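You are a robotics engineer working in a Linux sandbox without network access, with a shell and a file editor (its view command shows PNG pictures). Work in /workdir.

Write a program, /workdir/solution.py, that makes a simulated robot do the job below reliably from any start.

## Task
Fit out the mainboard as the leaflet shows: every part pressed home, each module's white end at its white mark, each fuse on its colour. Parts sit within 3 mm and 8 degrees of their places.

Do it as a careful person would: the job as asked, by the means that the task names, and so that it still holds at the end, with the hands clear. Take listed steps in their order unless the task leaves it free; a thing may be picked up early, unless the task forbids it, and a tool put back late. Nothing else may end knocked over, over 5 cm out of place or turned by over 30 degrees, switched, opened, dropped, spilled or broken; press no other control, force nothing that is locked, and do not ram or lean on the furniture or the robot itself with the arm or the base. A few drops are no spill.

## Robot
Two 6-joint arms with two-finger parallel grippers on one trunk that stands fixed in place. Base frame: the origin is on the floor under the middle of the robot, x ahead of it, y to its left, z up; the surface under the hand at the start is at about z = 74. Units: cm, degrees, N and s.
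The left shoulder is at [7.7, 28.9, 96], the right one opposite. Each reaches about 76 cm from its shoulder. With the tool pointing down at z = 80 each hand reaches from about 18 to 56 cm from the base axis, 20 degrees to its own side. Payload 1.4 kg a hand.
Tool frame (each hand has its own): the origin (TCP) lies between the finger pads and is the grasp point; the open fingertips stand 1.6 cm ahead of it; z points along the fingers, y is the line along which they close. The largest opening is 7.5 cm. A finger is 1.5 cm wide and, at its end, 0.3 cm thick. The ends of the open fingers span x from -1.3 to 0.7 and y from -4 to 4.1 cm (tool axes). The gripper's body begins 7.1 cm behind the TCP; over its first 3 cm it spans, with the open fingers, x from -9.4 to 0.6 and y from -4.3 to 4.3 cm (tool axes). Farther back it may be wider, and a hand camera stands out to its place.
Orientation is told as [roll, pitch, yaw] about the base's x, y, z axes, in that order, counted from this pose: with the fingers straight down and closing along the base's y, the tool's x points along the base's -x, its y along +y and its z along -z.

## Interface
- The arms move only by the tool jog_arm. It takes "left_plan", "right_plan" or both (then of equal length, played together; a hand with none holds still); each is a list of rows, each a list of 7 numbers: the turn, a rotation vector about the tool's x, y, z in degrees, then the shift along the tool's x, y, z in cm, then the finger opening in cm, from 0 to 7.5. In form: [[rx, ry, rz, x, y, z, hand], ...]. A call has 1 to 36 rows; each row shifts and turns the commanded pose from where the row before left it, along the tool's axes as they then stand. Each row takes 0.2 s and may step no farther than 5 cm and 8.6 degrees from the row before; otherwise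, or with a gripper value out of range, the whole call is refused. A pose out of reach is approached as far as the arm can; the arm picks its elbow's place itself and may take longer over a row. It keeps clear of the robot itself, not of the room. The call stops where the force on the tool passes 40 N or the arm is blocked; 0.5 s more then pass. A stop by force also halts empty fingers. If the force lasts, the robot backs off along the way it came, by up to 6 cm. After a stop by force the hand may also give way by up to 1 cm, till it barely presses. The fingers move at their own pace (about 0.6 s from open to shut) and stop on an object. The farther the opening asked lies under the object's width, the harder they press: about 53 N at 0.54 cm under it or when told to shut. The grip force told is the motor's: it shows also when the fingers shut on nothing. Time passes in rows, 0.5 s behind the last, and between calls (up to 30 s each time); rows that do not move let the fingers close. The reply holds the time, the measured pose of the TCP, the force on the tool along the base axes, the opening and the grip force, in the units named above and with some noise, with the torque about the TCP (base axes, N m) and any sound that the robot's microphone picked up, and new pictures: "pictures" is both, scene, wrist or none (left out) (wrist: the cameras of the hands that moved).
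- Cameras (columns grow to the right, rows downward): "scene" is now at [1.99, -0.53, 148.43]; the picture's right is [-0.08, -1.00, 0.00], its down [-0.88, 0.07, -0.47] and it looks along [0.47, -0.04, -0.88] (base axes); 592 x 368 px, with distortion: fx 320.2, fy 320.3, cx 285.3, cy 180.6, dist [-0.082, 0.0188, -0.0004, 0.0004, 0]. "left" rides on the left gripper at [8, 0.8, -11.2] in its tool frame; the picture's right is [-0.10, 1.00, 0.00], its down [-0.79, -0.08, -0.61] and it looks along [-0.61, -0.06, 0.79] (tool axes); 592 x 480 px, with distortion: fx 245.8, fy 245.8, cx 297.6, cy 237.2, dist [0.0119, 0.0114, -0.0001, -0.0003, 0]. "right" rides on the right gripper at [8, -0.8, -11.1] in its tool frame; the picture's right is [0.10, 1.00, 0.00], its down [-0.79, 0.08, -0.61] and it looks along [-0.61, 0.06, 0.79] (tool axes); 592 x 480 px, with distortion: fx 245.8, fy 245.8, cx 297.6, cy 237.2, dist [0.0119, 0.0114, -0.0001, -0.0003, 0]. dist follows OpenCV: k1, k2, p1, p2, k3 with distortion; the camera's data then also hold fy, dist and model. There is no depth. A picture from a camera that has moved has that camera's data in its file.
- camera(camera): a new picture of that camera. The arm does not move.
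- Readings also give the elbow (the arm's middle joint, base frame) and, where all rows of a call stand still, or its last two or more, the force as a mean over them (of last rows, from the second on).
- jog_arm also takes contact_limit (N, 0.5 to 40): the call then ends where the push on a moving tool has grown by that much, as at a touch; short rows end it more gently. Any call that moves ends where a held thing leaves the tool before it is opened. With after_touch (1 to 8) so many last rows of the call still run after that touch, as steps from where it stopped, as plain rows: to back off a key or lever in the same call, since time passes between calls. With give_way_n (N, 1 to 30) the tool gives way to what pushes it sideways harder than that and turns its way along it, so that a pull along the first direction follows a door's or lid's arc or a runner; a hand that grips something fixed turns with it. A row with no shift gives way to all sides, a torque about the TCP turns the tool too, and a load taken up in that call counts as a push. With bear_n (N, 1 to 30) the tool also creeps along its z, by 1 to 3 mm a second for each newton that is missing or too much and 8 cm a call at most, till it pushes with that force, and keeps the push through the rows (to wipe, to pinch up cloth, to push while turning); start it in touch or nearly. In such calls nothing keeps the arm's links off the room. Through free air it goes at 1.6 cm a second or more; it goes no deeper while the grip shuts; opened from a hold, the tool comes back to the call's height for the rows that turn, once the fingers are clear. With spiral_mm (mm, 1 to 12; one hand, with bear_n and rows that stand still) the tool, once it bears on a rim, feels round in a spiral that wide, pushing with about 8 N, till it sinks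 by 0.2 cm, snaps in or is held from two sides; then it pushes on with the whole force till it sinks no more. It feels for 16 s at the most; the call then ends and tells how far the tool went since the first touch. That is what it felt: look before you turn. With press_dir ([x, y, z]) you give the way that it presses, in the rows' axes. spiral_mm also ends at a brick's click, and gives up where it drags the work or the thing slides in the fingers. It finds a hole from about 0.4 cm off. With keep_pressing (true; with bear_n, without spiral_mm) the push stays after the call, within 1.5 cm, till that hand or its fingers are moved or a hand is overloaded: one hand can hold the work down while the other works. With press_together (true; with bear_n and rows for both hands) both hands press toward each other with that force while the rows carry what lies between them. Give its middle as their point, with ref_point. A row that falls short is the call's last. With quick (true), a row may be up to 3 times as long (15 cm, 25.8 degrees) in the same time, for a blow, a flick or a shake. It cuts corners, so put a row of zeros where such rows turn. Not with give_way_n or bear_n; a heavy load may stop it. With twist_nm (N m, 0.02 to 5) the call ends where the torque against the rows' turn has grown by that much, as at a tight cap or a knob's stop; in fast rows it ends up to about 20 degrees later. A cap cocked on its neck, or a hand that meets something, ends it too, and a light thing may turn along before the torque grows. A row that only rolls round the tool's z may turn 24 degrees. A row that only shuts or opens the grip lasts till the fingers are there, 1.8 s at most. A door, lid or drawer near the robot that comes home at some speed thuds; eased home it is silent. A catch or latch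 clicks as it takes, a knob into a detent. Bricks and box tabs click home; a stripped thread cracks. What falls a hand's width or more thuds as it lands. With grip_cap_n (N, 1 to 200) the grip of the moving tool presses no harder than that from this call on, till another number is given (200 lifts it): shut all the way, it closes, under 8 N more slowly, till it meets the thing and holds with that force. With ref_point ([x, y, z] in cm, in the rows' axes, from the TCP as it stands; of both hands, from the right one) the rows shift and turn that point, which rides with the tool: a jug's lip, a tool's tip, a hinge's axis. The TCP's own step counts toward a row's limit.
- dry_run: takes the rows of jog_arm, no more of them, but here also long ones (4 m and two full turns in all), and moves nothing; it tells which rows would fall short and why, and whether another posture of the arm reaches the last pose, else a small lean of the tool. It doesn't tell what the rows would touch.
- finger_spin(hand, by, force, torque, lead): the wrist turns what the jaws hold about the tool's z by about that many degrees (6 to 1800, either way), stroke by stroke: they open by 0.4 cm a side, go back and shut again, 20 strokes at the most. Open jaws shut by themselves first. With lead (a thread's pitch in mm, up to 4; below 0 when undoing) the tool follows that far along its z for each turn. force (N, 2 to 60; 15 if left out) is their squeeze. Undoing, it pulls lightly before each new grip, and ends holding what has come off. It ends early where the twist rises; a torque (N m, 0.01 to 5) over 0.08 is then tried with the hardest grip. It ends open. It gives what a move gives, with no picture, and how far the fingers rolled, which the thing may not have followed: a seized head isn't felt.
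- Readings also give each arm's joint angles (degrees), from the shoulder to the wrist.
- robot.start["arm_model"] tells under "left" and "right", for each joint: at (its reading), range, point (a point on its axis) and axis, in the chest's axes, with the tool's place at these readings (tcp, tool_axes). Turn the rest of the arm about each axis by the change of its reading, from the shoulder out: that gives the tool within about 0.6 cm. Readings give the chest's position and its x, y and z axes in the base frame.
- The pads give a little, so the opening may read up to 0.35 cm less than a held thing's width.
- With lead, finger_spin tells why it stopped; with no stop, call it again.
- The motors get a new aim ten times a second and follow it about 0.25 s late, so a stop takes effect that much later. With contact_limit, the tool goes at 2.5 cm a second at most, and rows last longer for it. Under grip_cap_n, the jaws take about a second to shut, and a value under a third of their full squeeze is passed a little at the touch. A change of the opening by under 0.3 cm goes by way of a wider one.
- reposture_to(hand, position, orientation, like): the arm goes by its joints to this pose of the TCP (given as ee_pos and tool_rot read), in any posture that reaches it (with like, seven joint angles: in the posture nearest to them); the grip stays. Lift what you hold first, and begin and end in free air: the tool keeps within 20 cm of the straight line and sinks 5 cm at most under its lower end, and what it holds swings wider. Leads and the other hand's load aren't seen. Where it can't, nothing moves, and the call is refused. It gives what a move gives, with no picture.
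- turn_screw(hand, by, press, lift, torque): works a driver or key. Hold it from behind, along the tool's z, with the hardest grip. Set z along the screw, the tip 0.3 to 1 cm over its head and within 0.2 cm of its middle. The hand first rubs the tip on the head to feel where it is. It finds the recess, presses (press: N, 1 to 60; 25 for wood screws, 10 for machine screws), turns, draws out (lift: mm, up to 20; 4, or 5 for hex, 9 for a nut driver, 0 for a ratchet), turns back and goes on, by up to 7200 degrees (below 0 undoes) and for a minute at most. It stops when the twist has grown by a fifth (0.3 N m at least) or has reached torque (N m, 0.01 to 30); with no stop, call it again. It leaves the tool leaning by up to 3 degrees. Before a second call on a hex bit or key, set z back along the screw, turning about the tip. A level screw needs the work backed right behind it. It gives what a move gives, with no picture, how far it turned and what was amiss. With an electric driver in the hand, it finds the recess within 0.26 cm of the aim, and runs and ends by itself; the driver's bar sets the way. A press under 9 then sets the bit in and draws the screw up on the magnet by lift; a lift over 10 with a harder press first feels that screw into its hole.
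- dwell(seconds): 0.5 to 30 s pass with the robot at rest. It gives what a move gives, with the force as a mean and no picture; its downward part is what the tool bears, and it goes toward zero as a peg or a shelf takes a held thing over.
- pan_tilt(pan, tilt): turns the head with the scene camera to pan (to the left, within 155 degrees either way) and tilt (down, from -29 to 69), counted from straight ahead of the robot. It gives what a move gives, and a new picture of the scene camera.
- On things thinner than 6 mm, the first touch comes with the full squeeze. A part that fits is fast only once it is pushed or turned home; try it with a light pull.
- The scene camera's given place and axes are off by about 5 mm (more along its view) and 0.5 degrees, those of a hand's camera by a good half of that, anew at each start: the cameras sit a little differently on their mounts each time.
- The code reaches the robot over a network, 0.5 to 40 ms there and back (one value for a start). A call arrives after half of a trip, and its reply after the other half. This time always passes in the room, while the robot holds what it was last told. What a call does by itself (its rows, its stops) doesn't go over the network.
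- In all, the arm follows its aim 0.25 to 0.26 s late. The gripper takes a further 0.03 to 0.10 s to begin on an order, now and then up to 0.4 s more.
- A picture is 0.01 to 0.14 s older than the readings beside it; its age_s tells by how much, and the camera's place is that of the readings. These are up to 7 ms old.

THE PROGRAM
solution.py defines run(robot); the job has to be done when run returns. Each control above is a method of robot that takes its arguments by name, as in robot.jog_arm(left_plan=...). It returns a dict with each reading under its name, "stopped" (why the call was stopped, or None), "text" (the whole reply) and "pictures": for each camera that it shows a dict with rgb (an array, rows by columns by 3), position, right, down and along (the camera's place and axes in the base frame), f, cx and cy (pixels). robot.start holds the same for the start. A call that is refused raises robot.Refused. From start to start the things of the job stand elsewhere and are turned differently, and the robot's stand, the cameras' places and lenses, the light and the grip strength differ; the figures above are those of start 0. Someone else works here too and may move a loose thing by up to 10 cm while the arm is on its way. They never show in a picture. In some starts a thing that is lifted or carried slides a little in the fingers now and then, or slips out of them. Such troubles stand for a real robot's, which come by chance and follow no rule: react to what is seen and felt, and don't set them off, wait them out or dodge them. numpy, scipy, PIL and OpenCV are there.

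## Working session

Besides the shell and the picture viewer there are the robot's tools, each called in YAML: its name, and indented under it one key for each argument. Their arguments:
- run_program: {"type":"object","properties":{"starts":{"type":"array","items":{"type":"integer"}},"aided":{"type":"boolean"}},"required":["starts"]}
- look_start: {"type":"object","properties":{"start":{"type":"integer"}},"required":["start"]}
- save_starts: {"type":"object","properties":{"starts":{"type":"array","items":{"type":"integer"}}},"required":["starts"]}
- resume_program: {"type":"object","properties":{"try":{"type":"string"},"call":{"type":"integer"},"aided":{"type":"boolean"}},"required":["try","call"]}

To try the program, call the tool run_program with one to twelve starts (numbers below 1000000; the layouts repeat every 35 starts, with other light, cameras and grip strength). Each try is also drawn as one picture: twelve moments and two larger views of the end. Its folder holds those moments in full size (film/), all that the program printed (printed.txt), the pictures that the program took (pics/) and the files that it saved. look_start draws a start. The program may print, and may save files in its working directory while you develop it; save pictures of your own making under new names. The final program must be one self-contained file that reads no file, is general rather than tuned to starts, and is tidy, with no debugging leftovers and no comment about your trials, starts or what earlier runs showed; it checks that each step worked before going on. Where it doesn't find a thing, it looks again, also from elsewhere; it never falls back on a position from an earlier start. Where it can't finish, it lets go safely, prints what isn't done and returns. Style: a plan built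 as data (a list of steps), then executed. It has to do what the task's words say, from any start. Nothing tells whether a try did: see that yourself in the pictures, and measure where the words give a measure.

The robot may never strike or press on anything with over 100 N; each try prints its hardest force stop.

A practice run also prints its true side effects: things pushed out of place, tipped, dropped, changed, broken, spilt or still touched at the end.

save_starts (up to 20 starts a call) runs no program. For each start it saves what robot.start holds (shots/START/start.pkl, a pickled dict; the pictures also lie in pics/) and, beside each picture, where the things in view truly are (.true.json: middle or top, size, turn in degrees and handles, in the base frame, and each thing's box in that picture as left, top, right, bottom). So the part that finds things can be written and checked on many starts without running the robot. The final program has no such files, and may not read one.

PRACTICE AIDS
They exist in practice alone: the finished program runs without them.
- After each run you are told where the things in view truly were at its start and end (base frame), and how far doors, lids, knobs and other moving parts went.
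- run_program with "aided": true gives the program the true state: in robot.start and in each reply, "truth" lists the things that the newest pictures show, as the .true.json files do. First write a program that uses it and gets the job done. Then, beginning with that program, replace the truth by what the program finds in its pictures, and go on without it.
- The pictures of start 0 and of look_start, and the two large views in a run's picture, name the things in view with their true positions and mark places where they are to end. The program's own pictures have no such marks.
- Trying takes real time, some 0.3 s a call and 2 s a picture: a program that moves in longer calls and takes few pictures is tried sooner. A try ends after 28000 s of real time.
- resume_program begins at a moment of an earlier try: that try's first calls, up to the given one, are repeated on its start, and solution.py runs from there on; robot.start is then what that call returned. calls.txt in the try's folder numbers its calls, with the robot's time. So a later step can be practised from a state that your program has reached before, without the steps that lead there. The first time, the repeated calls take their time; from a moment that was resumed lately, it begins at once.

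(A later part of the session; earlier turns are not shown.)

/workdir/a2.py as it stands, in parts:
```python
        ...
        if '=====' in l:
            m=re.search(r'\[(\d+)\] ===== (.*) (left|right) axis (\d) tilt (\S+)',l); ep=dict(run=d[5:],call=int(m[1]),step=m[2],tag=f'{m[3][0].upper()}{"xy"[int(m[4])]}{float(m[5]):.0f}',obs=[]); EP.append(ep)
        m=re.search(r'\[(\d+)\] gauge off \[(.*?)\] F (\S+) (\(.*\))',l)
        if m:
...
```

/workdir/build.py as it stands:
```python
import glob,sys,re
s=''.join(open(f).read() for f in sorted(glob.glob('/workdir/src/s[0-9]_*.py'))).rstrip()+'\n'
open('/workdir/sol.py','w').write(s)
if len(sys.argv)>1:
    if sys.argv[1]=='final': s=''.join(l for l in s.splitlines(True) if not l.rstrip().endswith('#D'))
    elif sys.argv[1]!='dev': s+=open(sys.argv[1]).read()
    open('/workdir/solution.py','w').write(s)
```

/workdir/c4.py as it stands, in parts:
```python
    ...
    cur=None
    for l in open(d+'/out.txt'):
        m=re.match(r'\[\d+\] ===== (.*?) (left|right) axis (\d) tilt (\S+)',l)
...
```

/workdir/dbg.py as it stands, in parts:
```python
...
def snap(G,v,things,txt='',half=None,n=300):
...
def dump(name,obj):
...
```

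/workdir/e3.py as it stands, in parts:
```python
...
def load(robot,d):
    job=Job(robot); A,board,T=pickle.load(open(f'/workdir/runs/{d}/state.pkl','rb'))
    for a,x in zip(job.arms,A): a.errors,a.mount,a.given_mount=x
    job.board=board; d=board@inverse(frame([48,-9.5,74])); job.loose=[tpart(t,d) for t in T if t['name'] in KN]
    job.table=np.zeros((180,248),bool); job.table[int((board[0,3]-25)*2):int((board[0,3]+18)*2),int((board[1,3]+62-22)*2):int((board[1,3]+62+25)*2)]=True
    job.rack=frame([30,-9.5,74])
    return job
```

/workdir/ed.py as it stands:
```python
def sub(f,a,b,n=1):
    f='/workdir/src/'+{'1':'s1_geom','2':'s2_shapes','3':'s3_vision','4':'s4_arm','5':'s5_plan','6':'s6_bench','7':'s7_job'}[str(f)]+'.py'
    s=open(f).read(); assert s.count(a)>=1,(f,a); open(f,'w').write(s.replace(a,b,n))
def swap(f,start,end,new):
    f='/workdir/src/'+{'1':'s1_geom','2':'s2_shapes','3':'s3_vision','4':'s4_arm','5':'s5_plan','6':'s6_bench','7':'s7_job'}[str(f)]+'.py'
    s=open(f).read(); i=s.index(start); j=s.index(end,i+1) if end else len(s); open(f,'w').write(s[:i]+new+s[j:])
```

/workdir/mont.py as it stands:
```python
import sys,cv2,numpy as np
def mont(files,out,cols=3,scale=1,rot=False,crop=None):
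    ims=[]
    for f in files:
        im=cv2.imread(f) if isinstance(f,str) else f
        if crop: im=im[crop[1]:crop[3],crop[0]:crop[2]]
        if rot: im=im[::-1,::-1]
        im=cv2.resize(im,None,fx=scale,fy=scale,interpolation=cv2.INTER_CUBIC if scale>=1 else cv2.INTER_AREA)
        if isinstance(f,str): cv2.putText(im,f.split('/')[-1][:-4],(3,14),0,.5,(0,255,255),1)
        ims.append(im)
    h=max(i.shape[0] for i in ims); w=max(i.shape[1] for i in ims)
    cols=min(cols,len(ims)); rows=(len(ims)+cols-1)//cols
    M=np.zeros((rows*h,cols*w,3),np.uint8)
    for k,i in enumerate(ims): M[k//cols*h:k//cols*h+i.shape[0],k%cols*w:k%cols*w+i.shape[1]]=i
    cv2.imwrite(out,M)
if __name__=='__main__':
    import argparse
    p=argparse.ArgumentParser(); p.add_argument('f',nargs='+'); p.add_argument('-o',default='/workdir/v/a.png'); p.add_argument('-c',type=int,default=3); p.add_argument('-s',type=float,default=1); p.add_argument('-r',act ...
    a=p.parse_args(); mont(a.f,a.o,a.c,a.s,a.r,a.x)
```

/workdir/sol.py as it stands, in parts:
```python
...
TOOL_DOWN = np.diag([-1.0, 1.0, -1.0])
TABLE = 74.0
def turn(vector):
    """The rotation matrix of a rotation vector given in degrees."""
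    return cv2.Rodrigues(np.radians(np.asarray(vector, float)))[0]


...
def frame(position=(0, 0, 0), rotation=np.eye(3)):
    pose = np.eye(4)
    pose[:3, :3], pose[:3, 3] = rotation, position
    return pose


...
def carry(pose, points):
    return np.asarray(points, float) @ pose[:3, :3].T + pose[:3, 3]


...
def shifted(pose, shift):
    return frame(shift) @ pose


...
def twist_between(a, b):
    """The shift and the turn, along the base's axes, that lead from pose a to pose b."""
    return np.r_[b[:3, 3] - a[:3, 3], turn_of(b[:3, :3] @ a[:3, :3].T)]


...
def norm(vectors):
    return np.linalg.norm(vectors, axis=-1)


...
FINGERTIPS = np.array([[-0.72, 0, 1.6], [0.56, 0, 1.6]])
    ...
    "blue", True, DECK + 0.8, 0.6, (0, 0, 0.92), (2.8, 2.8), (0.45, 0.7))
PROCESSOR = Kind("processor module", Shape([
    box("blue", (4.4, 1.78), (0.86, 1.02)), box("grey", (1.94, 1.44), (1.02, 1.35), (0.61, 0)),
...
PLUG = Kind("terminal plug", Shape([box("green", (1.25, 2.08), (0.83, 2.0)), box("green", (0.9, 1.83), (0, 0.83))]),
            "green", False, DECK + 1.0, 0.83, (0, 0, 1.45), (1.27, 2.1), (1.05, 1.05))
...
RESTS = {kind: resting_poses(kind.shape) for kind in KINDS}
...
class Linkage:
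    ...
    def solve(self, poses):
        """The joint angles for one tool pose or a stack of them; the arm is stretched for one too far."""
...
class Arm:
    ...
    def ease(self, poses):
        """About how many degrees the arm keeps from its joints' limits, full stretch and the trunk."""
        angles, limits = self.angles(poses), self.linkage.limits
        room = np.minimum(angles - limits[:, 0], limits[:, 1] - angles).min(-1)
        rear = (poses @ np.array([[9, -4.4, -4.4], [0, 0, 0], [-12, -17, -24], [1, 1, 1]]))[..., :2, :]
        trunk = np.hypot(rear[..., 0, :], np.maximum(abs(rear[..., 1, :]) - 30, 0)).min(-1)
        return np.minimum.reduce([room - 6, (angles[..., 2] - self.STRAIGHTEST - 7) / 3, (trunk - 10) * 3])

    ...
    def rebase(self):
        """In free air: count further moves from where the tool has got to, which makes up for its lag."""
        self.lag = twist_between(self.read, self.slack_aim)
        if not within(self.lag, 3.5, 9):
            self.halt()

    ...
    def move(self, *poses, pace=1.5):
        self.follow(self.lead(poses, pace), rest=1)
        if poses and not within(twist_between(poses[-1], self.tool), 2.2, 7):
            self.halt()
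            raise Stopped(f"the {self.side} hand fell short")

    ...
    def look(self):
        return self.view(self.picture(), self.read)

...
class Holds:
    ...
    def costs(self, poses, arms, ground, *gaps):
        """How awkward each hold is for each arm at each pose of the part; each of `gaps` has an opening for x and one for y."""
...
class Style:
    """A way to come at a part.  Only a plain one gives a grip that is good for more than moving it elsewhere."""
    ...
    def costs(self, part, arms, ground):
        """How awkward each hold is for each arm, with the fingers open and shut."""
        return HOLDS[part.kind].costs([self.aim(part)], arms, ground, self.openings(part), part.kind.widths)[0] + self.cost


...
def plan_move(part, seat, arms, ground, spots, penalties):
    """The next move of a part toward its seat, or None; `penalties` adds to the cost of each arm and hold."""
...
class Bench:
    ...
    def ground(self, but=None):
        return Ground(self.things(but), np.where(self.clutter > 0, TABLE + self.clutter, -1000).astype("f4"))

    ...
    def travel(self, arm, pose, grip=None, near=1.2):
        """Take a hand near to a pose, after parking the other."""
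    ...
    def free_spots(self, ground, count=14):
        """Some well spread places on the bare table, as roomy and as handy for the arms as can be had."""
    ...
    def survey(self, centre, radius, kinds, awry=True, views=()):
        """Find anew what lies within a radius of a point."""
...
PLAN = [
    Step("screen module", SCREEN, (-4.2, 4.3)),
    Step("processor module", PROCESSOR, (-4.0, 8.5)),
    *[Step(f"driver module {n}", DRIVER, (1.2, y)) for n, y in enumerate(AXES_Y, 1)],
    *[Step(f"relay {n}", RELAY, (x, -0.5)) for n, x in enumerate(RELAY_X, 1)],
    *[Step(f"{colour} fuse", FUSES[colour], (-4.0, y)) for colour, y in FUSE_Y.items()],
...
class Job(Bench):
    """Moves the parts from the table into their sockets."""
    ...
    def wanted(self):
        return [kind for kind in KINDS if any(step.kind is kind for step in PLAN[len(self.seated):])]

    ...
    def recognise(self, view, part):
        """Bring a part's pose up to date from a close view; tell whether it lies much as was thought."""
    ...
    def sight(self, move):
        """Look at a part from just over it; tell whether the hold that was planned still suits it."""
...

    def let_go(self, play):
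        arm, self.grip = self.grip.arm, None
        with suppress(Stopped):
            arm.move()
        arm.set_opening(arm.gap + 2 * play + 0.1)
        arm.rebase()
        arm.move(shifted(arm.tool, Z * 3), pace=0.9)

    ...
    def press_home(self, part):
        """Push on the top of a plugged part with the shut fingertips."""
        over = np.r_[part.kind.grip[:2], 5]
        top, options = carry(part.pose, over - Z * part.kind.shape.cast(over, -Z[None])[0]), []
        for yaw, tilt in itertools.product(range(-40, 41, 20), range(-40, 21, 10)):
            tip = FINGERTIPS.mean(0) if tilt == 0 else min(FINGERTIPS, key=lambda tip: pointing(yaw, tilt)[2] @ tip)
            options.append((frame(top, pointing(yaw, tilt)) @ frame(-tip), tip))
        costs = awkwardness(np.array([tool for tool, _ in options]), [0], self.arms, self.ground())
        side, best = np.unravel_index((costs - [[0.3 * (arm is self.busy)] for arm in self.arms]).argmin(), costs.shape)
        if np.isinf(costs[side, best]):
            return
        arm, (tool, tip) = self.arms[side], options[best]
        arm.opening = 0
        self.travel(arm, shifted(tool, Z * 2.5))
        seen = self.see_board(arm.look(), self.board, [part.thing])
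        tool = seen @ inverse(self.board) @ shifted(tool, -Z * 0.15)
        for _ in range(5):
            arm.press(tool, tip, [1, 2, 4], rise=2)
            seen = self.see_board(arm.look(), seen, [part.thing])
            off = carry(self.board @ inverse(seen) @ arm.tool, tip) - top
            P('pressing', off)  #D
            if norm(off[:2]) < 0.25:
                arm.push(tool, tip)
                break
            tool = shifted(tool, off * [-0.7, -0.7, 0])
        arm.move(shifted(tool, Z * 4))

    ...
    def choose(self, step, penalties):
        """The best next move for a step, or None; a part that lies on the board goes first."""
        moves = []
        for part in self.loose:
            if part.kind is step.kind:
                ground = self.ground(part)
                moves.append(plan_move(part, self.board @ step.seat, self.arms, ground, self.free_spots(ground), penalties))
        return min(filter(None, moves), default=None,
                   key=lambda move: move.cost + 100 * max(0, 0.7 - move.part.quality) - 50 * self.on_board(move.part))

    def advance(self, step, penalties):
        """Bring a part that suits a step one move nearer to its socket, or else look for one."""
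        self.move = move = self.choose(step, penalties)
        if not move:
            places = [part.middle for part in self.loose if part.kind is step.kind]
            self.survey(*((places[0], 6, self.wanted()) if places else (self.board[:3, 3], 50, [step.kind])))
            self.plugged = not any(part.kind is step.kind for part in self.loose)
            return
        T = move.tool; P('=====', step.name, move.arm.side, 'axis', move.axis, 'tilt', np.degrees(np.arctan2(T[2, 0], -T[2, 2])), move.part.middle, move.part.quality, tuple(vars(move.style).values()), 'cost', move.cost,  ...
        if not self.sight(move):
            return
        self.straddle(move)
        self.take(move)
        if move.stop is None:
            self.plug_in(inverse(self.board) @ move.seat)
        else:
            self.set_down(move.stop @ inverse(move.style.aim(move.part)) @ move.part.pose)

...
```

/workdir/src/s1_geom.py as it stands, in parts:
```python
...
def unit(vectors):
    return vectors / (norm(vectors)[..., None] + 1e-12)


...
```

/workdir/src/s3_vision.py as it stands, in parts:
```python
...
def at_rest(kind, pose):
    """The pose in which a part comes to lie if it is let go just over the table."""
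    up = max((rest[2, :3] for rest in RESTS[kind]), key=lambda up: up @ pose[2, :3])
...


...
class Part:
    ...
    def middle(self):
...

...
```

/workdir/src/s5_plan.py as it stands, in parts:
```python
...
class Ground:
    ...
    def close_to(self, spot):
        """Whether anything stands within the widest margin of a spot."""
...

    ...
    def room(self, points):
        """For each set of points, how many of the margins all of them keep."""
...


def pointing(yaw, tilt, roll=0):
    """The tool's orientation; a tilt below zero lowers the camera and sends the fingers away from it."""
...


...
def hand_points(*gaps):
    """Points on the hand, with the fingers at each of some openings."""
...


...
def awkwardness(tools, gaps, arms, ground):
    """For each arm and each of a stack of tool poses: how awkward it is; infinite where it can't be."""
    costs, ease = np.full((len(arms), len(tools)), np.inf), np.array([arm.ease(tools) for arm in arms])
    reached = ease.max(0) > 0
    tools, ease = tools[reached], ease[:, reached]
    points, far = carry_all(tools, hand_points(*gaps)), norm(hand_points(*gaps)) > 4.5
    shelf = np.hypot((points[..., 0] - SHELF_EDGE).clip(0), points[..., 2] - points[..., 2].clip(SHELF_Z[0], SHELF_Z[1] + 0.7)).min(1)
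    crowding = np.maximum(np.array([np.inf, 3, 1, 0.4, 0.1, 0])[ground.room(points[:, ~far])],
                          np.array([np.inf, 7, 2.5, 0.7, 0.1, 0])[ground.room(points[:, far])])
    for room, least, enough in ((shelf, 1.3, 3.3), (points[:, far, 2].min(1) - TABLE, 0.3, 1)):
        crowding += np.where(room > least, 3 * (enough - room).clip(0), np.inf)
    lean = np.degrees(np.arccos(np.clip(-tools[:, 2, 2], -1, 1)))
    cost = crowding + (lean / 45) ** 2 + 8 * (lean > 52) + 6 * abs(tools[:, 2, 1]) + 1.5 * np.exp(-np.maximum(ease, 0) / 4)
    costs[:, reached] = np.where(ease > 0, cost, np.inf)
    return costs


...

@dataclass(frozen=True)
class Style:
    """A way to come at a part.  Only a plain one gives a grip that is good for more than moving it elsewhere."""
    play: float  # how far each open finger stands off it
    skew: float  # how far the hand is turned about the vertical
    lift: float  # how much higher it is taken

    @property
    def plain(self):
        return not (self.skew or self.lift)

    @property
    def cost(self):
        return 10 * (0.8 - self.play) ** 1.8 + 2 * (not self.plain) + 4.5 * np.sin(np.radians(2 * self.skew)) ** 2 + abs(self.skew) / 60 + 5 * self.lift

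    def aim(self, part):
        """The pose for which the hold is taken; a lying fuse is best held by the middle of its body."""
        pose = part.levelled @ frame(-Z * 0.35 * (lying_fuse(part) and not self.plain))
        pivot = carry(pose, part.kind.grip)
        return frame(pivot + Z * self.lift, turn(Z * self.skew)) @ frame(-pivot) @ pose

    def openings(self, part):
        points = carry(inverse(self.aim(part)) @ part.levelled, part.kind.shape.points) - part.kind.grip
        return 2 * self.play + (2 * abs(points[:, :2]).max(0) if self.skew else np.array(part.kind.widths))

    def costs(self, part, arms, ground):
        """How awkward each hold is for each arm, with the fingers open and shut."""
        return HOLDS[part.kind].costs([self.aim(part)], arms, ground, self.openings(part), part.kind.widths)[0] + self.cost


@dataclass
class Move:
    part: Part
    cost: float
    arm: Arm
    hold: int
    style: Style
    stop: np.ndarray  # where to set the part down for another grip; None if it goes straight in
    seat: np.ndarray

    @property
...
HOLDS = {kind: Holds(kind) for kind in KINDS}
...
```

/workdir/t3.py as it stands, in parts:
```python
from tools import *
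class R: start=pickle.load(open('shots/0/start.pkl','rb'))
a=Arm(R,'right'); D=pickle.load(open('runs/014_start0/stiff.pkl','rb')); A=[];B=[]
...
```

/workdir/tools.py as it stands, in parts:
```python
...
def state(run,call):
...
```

View /workdir/v/a.png

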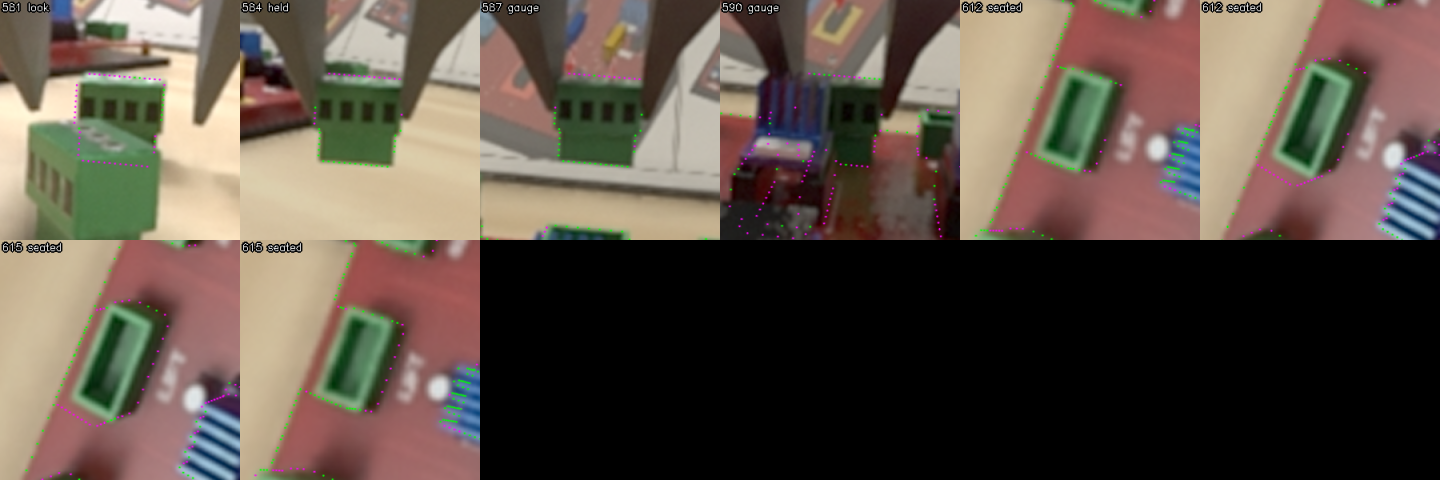

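```bash
cd /workdir && cat > d5.py <<'E'
from tools import *
import glob,re,sys
rows=[]
class R: start=pickle.load(open('shots/0/start.pkl','rb'))
job=Job(R)
for d in sorted(glob.glob('runs/03[46]_*')+glob.glob('runs/04[0-9]_*')):
    if not glob.glob(d+'/out.txt'): continue
    log={int(l.split()[0]):l for l in open(d+'/log.txt') if l.split()[0].isdigit()}
    cur=None
    for l in open(d+'/out.txt'):
        if not l.startswith('['): continue
        try: n=int(l[1:l.index(']')])
        except: continue
        if '=====' in l:
            m=re.search(r'===== (.*) (left|right) axis (\d)',l); cur=dict(run=d[5:],name=m[1],arm=m[2],axis=m[3],g=0,z=None,bad='',held=[],blk=0,n=n,pr=0,t=None)
            if 'stop None' in l: rows.append(cur)
        elif cur is None: pass
        elif 'gauge off' in l:
            cur['g']+=1
            if cur['g']==2:
                k=max(k for k in log if k<n and re.match(r'\d+ [lr] ',log[k])); a=re.search(r'-> (\[.*?\]) (\[.*?\])',log[k]); p,r=eval(a[1]),eval(a[2])
                T=frame(p,Rotation.from_euler('xyz',r,degrees=True).as_matrix()@TOOL_DOWN); cur['t']=np.degrees(np.arctan2(T[2,0],-T[2,2])); cur['el']=job.arms[cur['arm']=='right'].linkage.solve(T)[2]
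                cur['first']=np.array(re.search(r'off \[(.*?)\]',l)[1].split(),float)
        elif 'PUSHED' in l: cur['z']=float(l.split()[-1])
        elif '!!!!!' in l and cur['g']: cur['bad']+=l.split('!!!!!')[1].strip()[-22:]+';'
        elif 'outside' in l: cur['blk']=1
        elif 'pressing' in l: cur['pr']=1
rows=[r for r in rows if r['t'] is not None]
pickle.dump(rows,open('ins.pkl','wb'))
for kind in ('screen','processor','driver','relay','fuse','plug'):
  for lo,hi in ((-60,-45),(-45,-39),(-39,-27),(-27,0),(0,30),(30,60)):
    S=[r for r in rows if kind in r['name'] and lo<=r['t']<hi]
    if S: print(kind,lo,hi,len(S),'gauges %.1f'%np.mean([r['g'] for r in S]),'max',max(r['g'] for r in S),'bad',sum(bool(r['bad']) for r in S),'outside',sum(r['blk'] for r in S),'pressed',sum(r['pr'] for r in S),'first miss %.2f'%np.mean([norm(r['first'][:2]) for r in S]))
for lo,hi in ((20,38),(38,42),(42,48),(48,60),(60,80),(80,180)):
    S=[r for r in rows if 'fuse' not in r['name'] and lo<=r['el']<hi]
    print('elbow',lo,hi,len(S),'gauges %.1f'%np.mean([r['g'] for r in S]),'bad',sum(bool(r['bad']) for r in S),'outside',sum(r['blk'] for r in S),'pressed',sum(r['pr'] for r in S),'first miss %.2f'%np.mean([norm(r['first'][:2]) for r in S]))
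for r in rows:
    if r['bad'] or r['g']>13: print(r['run'],r['n'],r['name'],r['arm'],r['axis'],round(r['t']),round(r['el']),r['g'],r['bad'])
E
python3 d5.py | cut -c1-170
```

```text
screen -39 -27 4 gauges 3.5 max 4 bad 0 outside 0 pressed 0 first miss 0.15
screen -27 0 11 gauges 3.9 max 5 bad 0 outside 0 pressed 1 first miss 0.17
screen 0 30 1 gauges 3.0 max 3 bad 0 outside 0 pressed 0 first miss 0.06
processor -39 -27 2 gauges 9.0 max 10 bad 1 outside 0 pressed 0 first miss 0.39
processor -27 0 10 gauges 3.3 max 4 bad 0 outside 0 pressed 1 first miss 0.08
processor 0 30 5 gauges 3.2 max 4 bad 0 outside 0 pressed 0 first miss 0.15
driver -60 -45 2 gauges 6.5 max 7 bad 0 outside 0 pressed 0 first miss 0.36
driver -45 -39 2 gauges 3.0 max 3 bad 0 outside 0 pressed 0 first miss 0.07
driver -39 -27 17 gauges 3.9 max 6 bad 0 outside 0 pressed 1 first miss 0.18
driver -27 0 56 gauges 3.8 max 9 bad 0 outside 0 pressed 1 first miss 0.14
driver 0 30 3 gauges 3.0 max 3 bad 0 outside 0 pressed 0 first miss 0.05
relay -60 -45 1 gauges 3.0 max 3 bad 0 outside 0 pressed 0 first miss 0.14
relay -39 -27 7 gauges 3.0 max 3 bad 0 outside 0 pressed 0 first miss 0.11
relay -27 0 22 gauges 3.9 max 9 bad 0 outside 0 pressed 2 first miss 0.10
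relay 0 30 2 gauges 4.0 max 5 bad 0 outside 0 pressed 0 first miss 0.16
fuse -60 -45 27 gauges 6.4 max 31 bad 4 outside 0 pressed 1 first miss 0.17
fuse -27 0 2 gauges 11.5 max 18 bad 1 outside 0 pressed 0 first miss 0.18
fuse 30 60 36 gauges 6.9 max 19 bad 1 outside 0 pressed 18 first miss 0.24
plug -60 -45 15 gauges 8.7 max 17 bad 7 outside 2 pressed 4 first miss 0.64
plug -45 -39 13 gauges 5.6 max 17 bad 2 outside 4 pressed 2 first miss 0.27
plug -39 -27 31 gauges 5.4 max 17 bad 4 outside 1 pressed 6 first miss 0.18
plug -27 0 34 gauges 4.9 max 17 bad 5 outside 0 pressed 8 first miss 0.14
plug 0 30 1 gauges 3.0 max 3 bad 0 outside 0 pressed 0 first miss 0.07
plug 30 60 1 gauges 4.0 max 4 bad 0 outside 0 pressed 0 first miss 0.45
elbow 20 38 3 gauges 9.3 bad 3 outside 0 pressed 0 first miss 0.66
elbow 38 42 7 gauges 5.4 bad 1 outside 0 pressed 0 first miss 0.11
elbow 42 48 21 gauges 4.4 bad 1 outside 0 pressed 1 first miss 0.16
elbow 48 60 76 gauges 4.2 bad 4 outside 4 pressed 5 first miss 0.14
elbow 60 80 87 gauges 4.2 bad 3 outside 3 pressed 16 first miss 0.17
elbow 80 180 46 gauges 5.4 bad 7 outside 0 pressed 4 first miss 0.28
034_start45 119 yellow fuse right 0 41 110 17 
034_start62 91 blue fuse right 0 42 115 19 s not enter its socket;
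036_start87 653 terminal plug 4 right 1 -22 54 3   -0.34 -14.     0.3 ];
036_start87 699 terminal plug 4 left 1 -31 51 17 s not enter its socket;
036_start87 760 terminal plug 4 right 1 -43 88 17 s not enter its socket;
036_start87 819 terminal plug 4 right 1 -23 56 17 s not enter its socket;
036_start87 880 terminal plug 4 right 1 -40 83 17 s not enter its socket;
036_start87 941 terminal plug 4 left 1 -50 81 17 s not enter its socket;
036_start87 1020 terminal plug 4 left 1 -31 48 17 s not enter its socket;
036_start87 1081 terminal plug 4 right 1 -17 41 17 s not enter its socket;
036_start87 1157 terminal plug 4 right 1 -16 34 9 o badly in the fingers;
036_start87 1212 terminal plug 4 right 1 -50 98 16 s now the measured one;
036_start87 1270 terminal plug 4 left 1 -37 62 17 s not enter its socket;
036_start87 1351 terminal plug 4 left 1 -49 80 17 s not enter its socket;
036_start87 1415 terminal plug 4 right 1 -15 31 17 s not enter its socket;
036_start87 1509 terminal plug 4 left 1 -31 50 17 s not enter its socket;
036_start87 1574 terminal plug 4 right 1 -49 95 12 o badly in the fingers;
036_start87 1624 terminal plug 4 right 1 -51 97 17 s not enter its socket;
036_start87 1713 terminal plug 4 left 1 -46 78 17 s not enter its socket;
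036_start90 465 yellow fuse left 0 -48 98 24 s not enter its socket;
036_start92 429 yellow fuse left 0 -49 123 31 s not enter its socket;
036_start92 556 yellow fuse left 0 -49 123 28 s not enter its socket;
036_start92 754 yellow fuse left 0 -49 123 3 .09 -7.36  2.37 -1.12];
036_start92 811 yellow fuse right 1 -2 89 18 s not enter its socket;
040_start110 78 processor module left 0 -30 102 8 .18  1.15  0.49 -0.08];
040_start131 574 terminal plug 2 right 1 -48 28 2 o badly in the fingers;g is not in its socket;
```

```bash
cd /workdir && cat ed.py && cat > d6.py <<'E'
from tools import *
import glob,sys
run='039_start29'
f=sorted(glob.glob(f'runs/{run}/snap/*state.pkl'))[0]
job,n,pen=state(run,int(f.split('/')[-1][:4]))
part=max((p for p in job.loose if p.kind is PLUG),key=lambda p:p.middle[0])
job.seated=[(s.kind.shape,s.seat) for s in PLAN[:12]]; job.loose=[part]; g=job.ground(part)
print([r[2,:3].round(1) for r in RESTS[PLUG]])
ys=np.arange(14,-14.1,-1); xs=np.arange(75,66.9,-1)
for name,pose in (('up',part.pose),('lying',at_rest(PLUG,frame(part.middle,turn(Y*-90))@frame(-part.middle)@part.pose))):
    print(name,' '.join('%3d'%y for y in ys))
    for x in xs:
        o=''
        for y in ys:
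            p=Part(PLUG,shifted(pose,np.r_[np.array([x,y])-carry(pose,PLUG.shape.middle)[:2],0]))
            c=min(Style(.8,sk,li).costs(p,job.arms,g).min() for sk in(0,-15,15,-30,30,45) for li in (0,.2))
            o+=' %3d'%c if np.isfinite(c) else '   .'
        print('%5d'%x+o)
E
time python3 d6.py | cut -c1-170; sed -n '/^class Part/,/^def identify/p' src/s3_vision.py
```

```text
def sub(f,a,b,n=1):
    f='/workdir/src/'+{'1':'s1_geom','2':'s2_shapes','3':'s3_vision','4':'s4_arm','5':'s5_plan','6':'s6_bench','7':'s7_job'}[str(f)]+'.py'
    s=open(f).read(); assert s.count(a)>=1,(f,a); open(f,'w').write(s.replace(a,b,n))
def swap(f,start,end,new):
    f='/workdir/src/'+{'1':'s1_geom','2':'s2_shapes','3':'s3_vision','4':'s4_arm','5':'s5_plan','6':'s6_bench','7':'s7_job'}[str(f)]+'.py'
    s=open(f).read(); i=s.index(start); j=s.index(end,i+1) if end else len(s); open(f,'w').write(s[:i]+new+s[j:])
[array([0., 0., 1.]), array([1., 0., 0.]), array([0., 1., 0.]), array([ 0., -1.,  0.]), array([-1.,  0.,  0.]), array([-0.,  0., -1.])]
up  14  13  12  11  10   9   8   7   6   5   4   3   2   1   0  -1  -2  -3  -4  -5  -6  -7  -8  -9 -10 -11 -12 -13 -14
   75   .   .   .   .   .   .   .   .   .   .   .   .   .   .   .   .   .   .   .   .   .   .   .   .   .   .   .   .   .
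   74  12  15  15   .   .   .   .   .   .   .   .   .   .   .   .   .   .   .   .   .   .   .   .   .   .  15  15  15  11
   73  11  12  14  14  15  15  22   .   .   .   .   .   .   .   .   .   .   .   .   .   .   .   .  18  15  14  14  14  11
   72   2   5   5  14  14  15  17  17  18   .   .   .   .   .   .   .   .   .   .   .  18  17  17  17  14   5   5   3   2
   71   1   1   2   5   5   5  17  17  17  19   .   .   .   .   .   .   .   .   .  24  18  17   6   6   5   5   2   2   1
   70   1   1   2   4   5   5   5   8   8  19   .   .   .   .   .   .   .   .  19  19   8   8   7   5   5   4   2   2   1
   69   1   1   2   5   5   5   5   8   8   8   9  20  20   .   .   .  21  12  10   8   8   4   7   5   5   5   2   1   1
   68   1   1   1   2   2   6   6   8   7   4   4  14  22   .   .  12   .   7   4   4   4   4   3   3   2   2   1   1   1
   67   1   1   2   2   2   2   2   .   .   7   4   5   .   .   .   .  12  11   4   4   4   3   2   2   2   2   2   2   1
lying  14  13  12  11  10   9   8   7   6   5   4   3   2   1   0  -1  -2  -3  -4  -5  -6  -7  -8  -9 -10 -11 -12 -13 -14
   75   .   .   .   .   .   .   .   .   .   .   .   .   .   .   .   .   .   .   .   .   .   .   .   .   .   .   .   .   .
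   74   .   .   .   .   .   .   .   .   .   .   .   .   .   .   .   .   .   .   .   .   .   .   .   .   .   .   .   .   .
   73   2   5   6   .   .   .   .   .   .   .   .   .   .   .   .   .   .   .   .   .   .   .   .   .   .   .   5   5   2
   72   1   2   5   5   5   6   .   .   .   .   .   .   .   .   .   .   .   .   .   .   .   .   .   8   5   5   5   2   1
   71   1   2   5   5   5   5   9   9   .   .   .   .   .   .   .   .   .   .   .   .   .   9   8   7   5   5   5   2   1
   70   1   2   5   6   6   6  11   9  11  11  16   .   .   .   .   .   .   .   .  11  10  10   9   5   5   5   5   2   1
   69   1   1   2   6   7   7   .   .   .   .   .   .   .   .   .   .   .   .   .   .   .   .   7   7   4   5   2   1   1
   68   1   4   7   7   7  11   8   .   .   .   .   .   .   .   .   .   .   .   .   .   .   .   5   4   4   4   4   4   2
   67   1   4   .   .   .   .   .   .   .   .   .   .   .   .   .   .   .   .   .   .   .   .   .   .   .   .   .   8   4
class Part:
    kind: Kind
    pose: np.ndarray
    quality: float = 1.0
    awry: bool = False  # whether it may lie otherwise than upright on the table
    floor: float = TABLE  # the height of the surface that most of it lies on
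    sightings: int = 0

    @property
    def middle(self):
        return carry(self.pose, self.kind.shape.middle)

    @property
    def levelled(self):
        """Its pose if it stands; else the pose that it would have on its floor if it leant on nothing."""
        return self.pose if self.pose[2, 2] > 0.9 else shifted(at_rest(self.kind, self.pose), Z * (self.floor - TABLE))

    @property
    def thing(self):
        return self.kind.shape, self.pose


def lookalikes(kind, pose):
    """The poses in which a part is as good as in a given one."""
    return [pose] if kind.keyed else [pose, pose @ kind.reversal]


def around(shape, pose, margin):
    """The corners of a box that holds a shape with some margin."""
    return carry(pose, shape.middle + (shape.high - shape.low + 2 * margin) * (CUBE - 0.5))


def judge(view, kind, pose, others=()):
    """From 0 to 1: how well a part at a pose agrees with a view in its edges and in its colours."""
    edges = find_edges(view, kind.shape, pose, others, 2)
    good = ((edges.weight > 0) & (abs(edges.offset) < 0.8)).sum()
    colours = Patch(view, around(kind.shape, pose, 0.5), 0.01, others, 44).agreement(kind.shape, pose, kind.hue)
    return float(np.sqrt(colours * good / max(len(edges.index), 18)))


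def presence(view, part, others):
    """From -1 to 1: whether a view shows a part's colours rather than those of what it would hide."""
    patch = Patch(view, around(*part.thing, 0.3), 0.01, cells=44)
    rays, likeness = patch.rays.reshape(-1, 3), patch.likeness[patch.inner].reshape(-1, len(PAINT))
    without, with_it = (cast(things, view.eye, rays)[1] for things in (others, [*others, part.thing]))
    telling = np.flatnonzero(with_it != PAINT["pin"])
    gains = likeness[telling, with_it[telling]] - likeness[telling, without[telling]]
    return gains.sum() / (abs(gains).sum() + 1e-6)


def attitudes(kind, toppled, leaning=False):
    """Poses over the origin in which a part may be found, on the bare table or leaning on something."""
    if kind in FUSES.values():
        toppled = True
    elif not toppled:
        leaning = False
    rests = RESTS[kind] if toppled else RESTS[kind][:1]
    rests = [rest for rest in rests if kind.keyed or rest[2, 0] + rest[2, 1] > -1e-3]
    if leaning:
        rests += [frame(rotation=turn(24 * turn(Z * angle)[0])) @ rest for angle in range(0, 360, 60) for rest in rests]
        rests += [np.eye(4)] if kind in FUSES.values() else []
    return [frame(-Z * foot(kind.shape, rest), turn(Z * angle)) @ rest for rest in rests
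            for angle in range(0, 180 if not kind.keyed and abs(rest[2, 2]) > 0.99 else 360, 15)]


def identify(views, spot, guesses, others, leaning, reach=1.3):
real	0m15.639s
user	0m15.589s
sys	0m0.156s
```

```bash
cd /workdir && python3 - <<'E'
from ed import *
sub(5,"+ 1.5 * np.exp(-np.maximum(ease, 0) / 4)\n    costs[:, reached] = np.where(ease > 0, cost, np.inf)",
"\n    costs[:, reached] = np.where(ease > 0, cost + 1.5 * np.exp(-abs(ease) / 4) + 3 * np.exp(-abs(ease)), np.inf)")
sub(5,"6 * abs(tools[:, 2, 1]) \n","6 * abs(tools[:, 2, 1])\n")
open('src/s5_plan.py','a').write('''
@dataclass
class Sweep:
    """A stroke with the back of the shut fingers, for a part that no hold reaches."""
    part: Part
    cost: float
    arm: Arm
    start: np.ndarray
    shift: np.ndarray


def plan_sweep(part, arms, ground):
    """A stroke that brings a part to or toward a place where it can be taken, or None."""
    turns = np.array([frame(rotation=pointing(yaw, tilt) @ turn(Z * spin)) @ frame(-FINGERTIPS[1])
                      for yaw, tilt, spin in itertools.product(range(-72, 73, 8), range(-66, -20, 4), range(-100, 101, 20))])
    backs, ahead = unit(np.cross(turns[:, :3, 2], Z) * np.sign(turns[:, 2, 1:2]) + 0.3 * turns[:, :3, 0] * [1, 1, 0]), unit(turns[:, :3, 2] * [1, 1, 0])
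    corners, lengths = carry(part.pose, part.kind.shape.points) - part.middle, np.arange(1.5, 13, 1.5)
    widths, options = np.array(part.kind.widths), []
    for way in (turn(Z * angle)[0] for angle in range(0, 360, 15)):
        clear = np.array(list(itertools.takewhile(lambda length: not ground.close_to(part.middle + length * way), lengths)))
        goals = HOLDS[part.kind].costs([shifted(part.levelled, length * way) for length in [0, *clear]], arms, ground, widths + 1.6).min((1, 2))[1:] + clear
        if not np.isfinite(goals).any():
            continue
        facing = backs @ way > 0.85
        for height, overlap in itertools.product((0.3, 0.5, 0.7), (0, 0.4, 0.8)):
            starts, behind = turns[facing], (corners @ backs[facing].T).min(0) - 0.5
            starts[:, :3, 3] += part.middle + backs[facing] * behind[:, None] + overlap * ahead[facing] + Z * (height - 0.5) * np.ptp(corners[:, 2])
            costs = awkwardness(starts, [0], arms, ground)
            starts, behind, costs = (array[np.isfinite(costs).any(0)] for array in (starts, behind, costs.T))
            for length in np.arange(1.5, clear[goals.argmin()] + 1, 1.5):
                if not len(starts):
                    break
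                costs = np.maximum(costs, awkwardness(frame(way * (length + 0.5)) @ starts, [0], arms, ground).T)
                best, side = np.unravel_index(costs.argmin(), costs.shape)
                cost = goals.min() + 0.5 * costs[best, side] + 15 * height - 8 * overlap - length
                options.append((cost, arms[side], starts[best], way * (length + 0.5)))
    cost, *stroke = min(options, key=lambda option: option[0], default=[np.inf])
    LAST['sweeps'] = options  #D
    return Sweep(part, 30 * ground.close_to(part.middle), *stroke) if np.isfinite(cost) else None

''')
E
python3 build.py; cat > d7.py <<'E'
from tools import *
import glob,sys,sol
run='039_start29'
f=sorted(glob.glob(f'runs/{run}/snap/*state.pkl'))[0]
job,n,pen=state(run,int(f.split('/')[-1][:4]))
part=max((p for p in job.loose if p.kind is PLUG),key=lambda p:p.middle[0])
job.loose=[part]
for ns in (12,16):
    job.seated=[(s.kind.shape,s.seat) for s in PLAN[:ns]]; g=job.ground(part)
    t=time.time(); s=plan_sweep(part,job.arms,g); print(ns,time.time()-t,s and s.shift)
    for c,a,T,sh in sorted(sol.LAST['sweeps'],key=lambda o:o[0])[:8]:
        print('%.1f'%c,a.side,'tip',carry(T,FINGERTIPS[1])-part.middle,'z',T[:3,2],'x',T[:3,0],'shift',sh,'ease %.1f'%a.ease(T),g.room(carry(T,hand_points(0))))
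E
python3 d7.py | cut -c1-200; sed -n 1,30p src/s1_geom.py
```

```text
12 0.4718284606933594 [-1.29  4.83  0.  ]
30.2 left tip [ 0.25 -1.65  0.4 ] z [ 0.84 -0.12 -0.53] x [-0.23 -0.96 -0.15] shift [-1.29  4.83  0.  ] ease 0.1 1
31.7 left tip [ 0.25 -1.65  0.4 ] z [ 0.84 -0.12 -0.53] x [-0.23 -0.96 -0.15] shift [-0.91  3.38  0.  ] ease 0.1 1
32.1 left tip [-0.14 -1.59  0.4 ] z [ 0.84 -0.12 -0.53] x [-0.23 -0.96 -0.15] shift [-1.29  4.83  0.  ] ease 1.5 1
33.2 left tip [ 0.25 -1.65  0.4 ] z [ 0.84 -0.12 -0.53] x [-0.23 -0.96 -0.15] shift [-0.52  1.93  0.  ] ease 0.1 1
33.6 left tip [-0.14 -1.59  0.4 ] z [ 0.84 -0.12 -0.53] x [-0.23 -0.96 -0.15] shift [-0.91  3.38  0.  ] ease 1.5 1
35.1 left tip [-0.14 -1.59  0.4 ] z [ 0.84 -0.12 -0.53] x [-0.23 -0.96 -0.15] shift [-0.52  1.93  0.  ] ease 1.5 1
35.4 left tip [-0.14 -1.59  0.4 ] z [ 0.84 -0.12 -0.53] x [-0.23 -0.96 -0.15] shift [-0.  12.5  0. ] ease 1.5 1
36.9 left tip [-0.14 -1.59  0.4 ] z [ 0.84 -0.12 -0.53] x [-0.23 -0.96 -0.15] shift [-0. 11.  0.] ease 1.5 1
16 0.40937209129333496 None
inf left tip [1.3  0.97 0.4 ] z [ 0.61 -0.68 -0.41] x [ 0.51  0.73 -0.46] shift [-1.   -1.73  0.  ] ease 1.5 1
inf left tip [1.3  0.97 0.4 ] z [ 0.61 -0.68 -0.41] x [ 0.51  0.73 -0.46] shift [-1.75 -3.03  0.  ] ease 1.5 1
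inf left tip [1.3  0.97 0.4 ] z [ 0.61 -0.68 -0.41] x [ 0.51  0.73 -0.46] shift [-2.5  -4.33  0.  ] ease 1.5 1
inf left tip [1.3  0.97 0.4 ] z [ 0.61 -0.68 -0.41] x [ 0.51  0.73 -0.46] shift [-3.25 -5.63  0.  ] ease 1.5 1
inf left tip [1.3  0.97 0.4 ] z [ 0.61 -0.68 -0.41] x [ 0.51  0.73 -0.46] shift [-4.   -6.93  0.  ] ease 1.5 1
inf left tip [1.3  0.97 0.4 ] z [ 0.61 -0.68 -0.41] x [ 0.51  0.73 -0.46] shift [-4.75 -8.23  0.  ] ease 1.5 1
inf left tip [1.54 0.75 0.4 ] z [ 0.59 -0.66 -0.47] x [ 0.68  0.72 -0.15] shift [-1.   -1.73  0.  ] ease 0.7 2
inf left tip [1.54 0.75 0.4 ] z [ 0.59 -0.66 -0.47] x [ 0.68  0.72 -0.15] shift [-1.75 -3.03  0.  ] ease 0.7 2
"""Fit out the mainboard as its leaflet shows.

The hand cameras find the board and the loose parts by matching box models to the pictures, and
the board doubles as the target on which the arms' joint errors are measured.  Each part is picked
up, set down and gripped anew if no single grip serves both the table and the socket, lined up over
its socket by sight, pressed home and checked.  Lengths are in cm; poses are 4 x 4 matrices.
"""
import itertools
from contextlib import suppress
from dataclasses import dataclass
from functools import cached_property, lru_cache

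import cv2
import numpy as np
from scipy.linalg import block_diag
from scipy.ndimage import gaussian_filter, maximum_filter1d
from scipy.optimize import least_squares
from scipy.spatial import ConvexHull
from scipy.spatial.transform import Rotation
from scipy.special import expit
import sys; sys.path.insert(0, '/workdir'); from dbg import P, Rec, snap, dump, true_near, LAST; G = globals()  #D

# ------------------------------------------------------------------------------------- geometry

X, Y, Z = np.eye(3)
TOOL_DOWN = np.diag([-1.0, 1.0, -1.0])
TABLE = 74.0


def turn(vector):
```

```bash
cd /workdir && python3 - <<'E'
from ed import *
swap(5,"    backs, ahead =","    corners, lengths","    backs, ahead = unit(turns[:, :3, 0] * [1, 1, 0]), unit(turns[:, :3, 2] * [1, 1, 0])\n")
sub(5,"for array in (starts, behind, costs.T))","for array in (starts, behind, costs.T))")
E
python3 build.py; python3 d7.py | cut -c1-200
```

```text
12 0.4862639904022217 [-2.5  -4.33  0.  ]
31.0 left tip [0.4  1.61 0.  ] z [ 0.8  -0.11 -0.59] x [-0.24 -0.96 -0.14] shift [-2.5  -4.33  0.  ] ease 0.9 2
31.2 left tip [0.57 1.59 0.4 ] z [ 0.81  0.   -0.59] x [-0.1  -0.98 -0.14] shift [-3.25 -5.63  0.  ] ease 0.2 3
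31.3 left tip [0.57 1.59 0.  ] z [ 0.81  0.   -0.59] x [-0.1  -0.98 -0.14] shift [-1.75 -3.03  0.  ] ease 0.0 2
31.8 left tip [0.57 1.59 0.  ] z [ 0.81  0.   -0.59] x [-0.1  -0.98 -0.14] shift [-1.   -1.73  0.  ] ease 0.0 2
32.1 left tip [0.57 1.59 0.4 ] z [ 0.81  0.   -0.59] x [-0.1  -0.98 -0.14] shift [-1.75 -3.03  0.  ] ease 0.2 3
32.5 left tip [0.4  1.61 0.  ] z [ 0.8  -0.11 -0.59] x [-0.24 -0.96 -0.14] shift [-1.75 -3.03  0.  ] ease 0.9 2
32.7 left tip [0.57 1.59 0.4 ] z [ 0.81  0.   -0.59] x [-0.1  -0.98 -0.14] shift [-2.5  -4.33  0.  ] ease 0.2 3
33.2 left tip [0.4  1.61 0.4 ] z [ 0.8  -0.11 -0.59] x [-0.24 -0.96 -0.14] shift [-2.5  -4.33  0.  ] ease 1.0 3
16 0.4086263179779053 None
inf left tip [ 1.    1.47 -0.4 ] z [ 0.82 -0.23 -0.53] x [-0.36 -0.92 -0.15] shift [-1.   -1.73  0.  ] ease 0.2 1
inf left tip [ 1.    1.47 -0.4 ] z [ 0.82 -0.23 -0.53] x [-0.36 -0.92 -0.15] shift [-1.75 -3.03  0.  ] ease 0.2 1
inf left tip [ 1.    1.47 -0.4 ] z [ 0.82 -0.23 -0.53] x [-0.36 -0.92 -0.15] shift [-2.5  -4.33  0.  ] ease 0.2 1
inf left tip [ 1.    1.47 -0.4 ] z [ 0.82 -0.23 -0.53] x [-0.36 -0.92 -0.15] shift [-3.25 -5.63  0.  ] ease 0.2 1
inf left tip [ 1.    1.47 -0.4 ] z [ 0.82 -0.23 -0.53] x [-0.36 -0.92 -0.15] shift [-4.   -6.93  0.  ] ease 0.2 1
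inf left tip [ 1.    1.47 -0.4 ] z [ 0.82 -0.23 -0.53] x [-0.36 -0.92 -0.15] shift [-4.75 -8.23  0.  ] ease 0.2 1
inf left tip [0.91 1.44 0.  ] z [ 0.77 -0.34 -0.53] x [-0.32 -0.94  0.15] shift [-1.   -1.73  0.  ] ease 0.4 1
inf left tip [0.91 1.44 0.  ] z [ 0.77 -0.34 -0.53] x [-0.32 -0.94  0.15] shift [-1.75 -3.03  0.  ] ease 0.4 1
```

```bash
cd /workdir && python3 - <<'E'
from ed import *
swap(5,"def plan_sweep",None,'''def plan_sweep(part, arms, ground):
    """A stroke that brings a part to or toward a place where it can be taken, or None."""
    turns = np.array([frame(rotation=pointing(yaw, tilt) @ turn(Z * spin)) @ frame(-FINGERTIPS[1])
                      for yaw, tilt, spin in itertools.product(range(-72, 73, 8), range(-66, -20, 4), range(-100, 101, 20))])
    corners, sweeps = carry(part.pose, part.kind.shape.points) - part.middle, []
    backs, ahead = (unit(turns[:, :3, axis] * [1, 1, 0]) for axis in (0, 2))
    turns[:, :3, 3] += part.middle + backs * ((corners @ backs.T).min(0)[:, None] - 0.5)
    for way in (turn(Z * angle)[0] for angle in range(0, 360, 15)):
        shifts = list(itertools.takewhile(lambda shift: not ground.close_to(part.middle + shift), np.outer(np.arange(2, 13, 1.5), way)))
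        places = np.reshape([shifted(part.levelled, shift) for shift in shifts], (-1, 4, 4))
        goals = HOLDS[part.kind].costs(places, arms, ground, np.add(part.kind.widths, 1.6)).min((1, 2)) + 1.5 * np.arange(len(shifts))
        if np.isinf(goals).all():
            continue
        for height, overlap in itertools.product((-0.2, 0, 0.2), (0, 0.4, 0.8)):
            starts = turns[backs @ way > 0.85]
            starts[:, :3, 3] += overlap * ahead[backs @ way > 0.85] + Z * height * np.ptp(corners[:, 2])
            costs = awkwardness(starts, [0], arms, ground)
            for shift in shifts[:goals.argmin() + 1]:
                costs = np.maximum(costs, awkwardness(frame(shift + 0.5 * way) @ starts, [0], arms, ground))
                if np.isinf(costs).all():
                    break
                side, best = np.unravel_index(costs.argmin(), costs.shape)
                cost = goals.min() + 0.5 * costs[side, best] + 15 * height - 8 * overlap - norm(shift)
                sweeps.append((cost, Sweep(part, 30 * ground.close_to(part.middle), arms[side], starts[best], shift + 0.5 * way)))
    LAST['sweeps'] = sweeps  #D
    return min(sweeps, key=lambda option: option[0], default=(0, None))[1]


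''')
sub(7,"""                moves.append(plan_move(part, self.board @ step.seat, self.arms, ground, self.free_spots(ground), penalties))
""","""                moves.append(plan_move(part, self.board @ step.seat, self.arms, ground, self.free_spots(ground), penalties)
                             or plan_sweep(part, self.arms, ground))
""")
sub(7,"""        self.move = move = self.choose(step, penalties)
        if not move:""","""        move, self.move = self.choose(step, penalties), None
        if isinstance(move, Sweep):
            self.sweep(move)
            return
        if not move:""")
sub(7,"""        if not self.sight(move):
            return
        self.straddle""","""        self.move = move
        if not self.sight(move):
            return
        self.straddle""")
sub(7,"""    def let_go(self, play):""",'''    def sweep(self, stroke):
        """Push a part along the table, and look where it has got to."""
        arm, part, planned_at = stroke.arm, stroke.part, stroke.part.middle
        arm.opening, self.site = 0, part.middle + stroke.shift / 2
        P('===== sweep', arm.side, part.middle, stroke.shift, carry(stroke.start, FINGERTIPS[1]) - part.middle)  #D
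        self.travel(arm, shifted(stroke.start, Z * 3), near=2)
        self.recognise(arm.look(), part)
        start = shifted(stroke.start, part.middle - planned_at)
        for height in (1.5, 0.3):
            arm.move(shifted(start, Z * height), pace=0.5)
            arm.rebase()
        P('  sweep from', twist_between(start, arm.tool)); snap(G, arm.look(), [part.thing], 'sweep', 120)  #D
        arm.move(start, shifted(start, stroke.shift), pace=0.4)
        P('  sweep to', twist_between(shifted(start, stroke.shift), arm.tool)); snap(G, arm.look(), [(part.kind.shape, shifted(part.pose, stroke.shift))], 'sweep', 120)  #D
        arm.move(shifted(arm.tool, Z * 4), pace=1)
        self.survey(self.site, 12, self.wanted())

    def let_go(self, play):''')
E
python3 build.py; cat > d7.py <<'E'
from tools import *
import glob,sys,sol
run='039_start29'
f=sorted(glob.glob(f'runs/{run}/snap/*state.pkl'))[0]
job,n,pen=state(run,int(f.split('/')[-1][:4]))
part0=max((p for p in job.loose if p.kind is PLUG),key=lambda p:p.middle[0])
job.seated=[(s.kind.shape,s.seat) for s in PLAN[:12]]
for rest,yaw in ((0,0),(0,30),(0,90),(1,0),(1,90),(2,0),(2,90)):
    part=Part(PLUG,frame((*part0.middle[:2],TABLE),turn(Z*yaw))@RESTS[PLUG][rest]); job.loose=[part]; o=f'{rest} {yaw}: '
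    for i in range(6):
        m=job.choose(PLAN[12],np.zeros((2,240)))
        if not isinstance(m,Sweep): o+='-> %s'%(m and '%s %.0f'%(m.arm.side,m.cost)); break
        o+='%s %s tip %s; '%(m.arm.side[0],m.shift[:2].round(1),(carry(m.start,FINGERTIPS[1])-part.middle).round(1)); part.pose=shifted(part.pose,m.shift*(1-.7/norm(m.shift)))
    print(o,part.middle)
E
time python3 d7.py | cut -c1-260
```

```text
0 0: l [-2.  -3.5] tip [0.6 1.6 0.4]; r [  0. -13.] tip [-0.3  2.1 -0.4]; -> right 9 [ 71.91 -14.11  75.  ]
0 30: l [-2.  -3.5] tip [ 0.4  1.6 -0.4]; r [  0.  -11.5] tip [-0.2  1.9 -0.4]; -> right 11 [ 71.91 -12.61  75.  ]
0 90: l [-0. 13.] tip [-0.6 -1.4  0.4]; -> left 23 [73.56 13.35 75.  ]
1 0: -> None [73.56  1.05 74.62]
1 90: -> None [73.56  1.05 74.62]
2 0: -> None [73.56  1.05 75.04]
2 90: -> None [73.56  1.05 75.04]
real	0m23.459s
user	0m21.415s
sys	0m2.196s
```

```bash
cd /workdir && echo 'PLAN[:] = PLAN[12:]' > plugs.py && python3 build.py plugs.py
```

```text
(no output)
```

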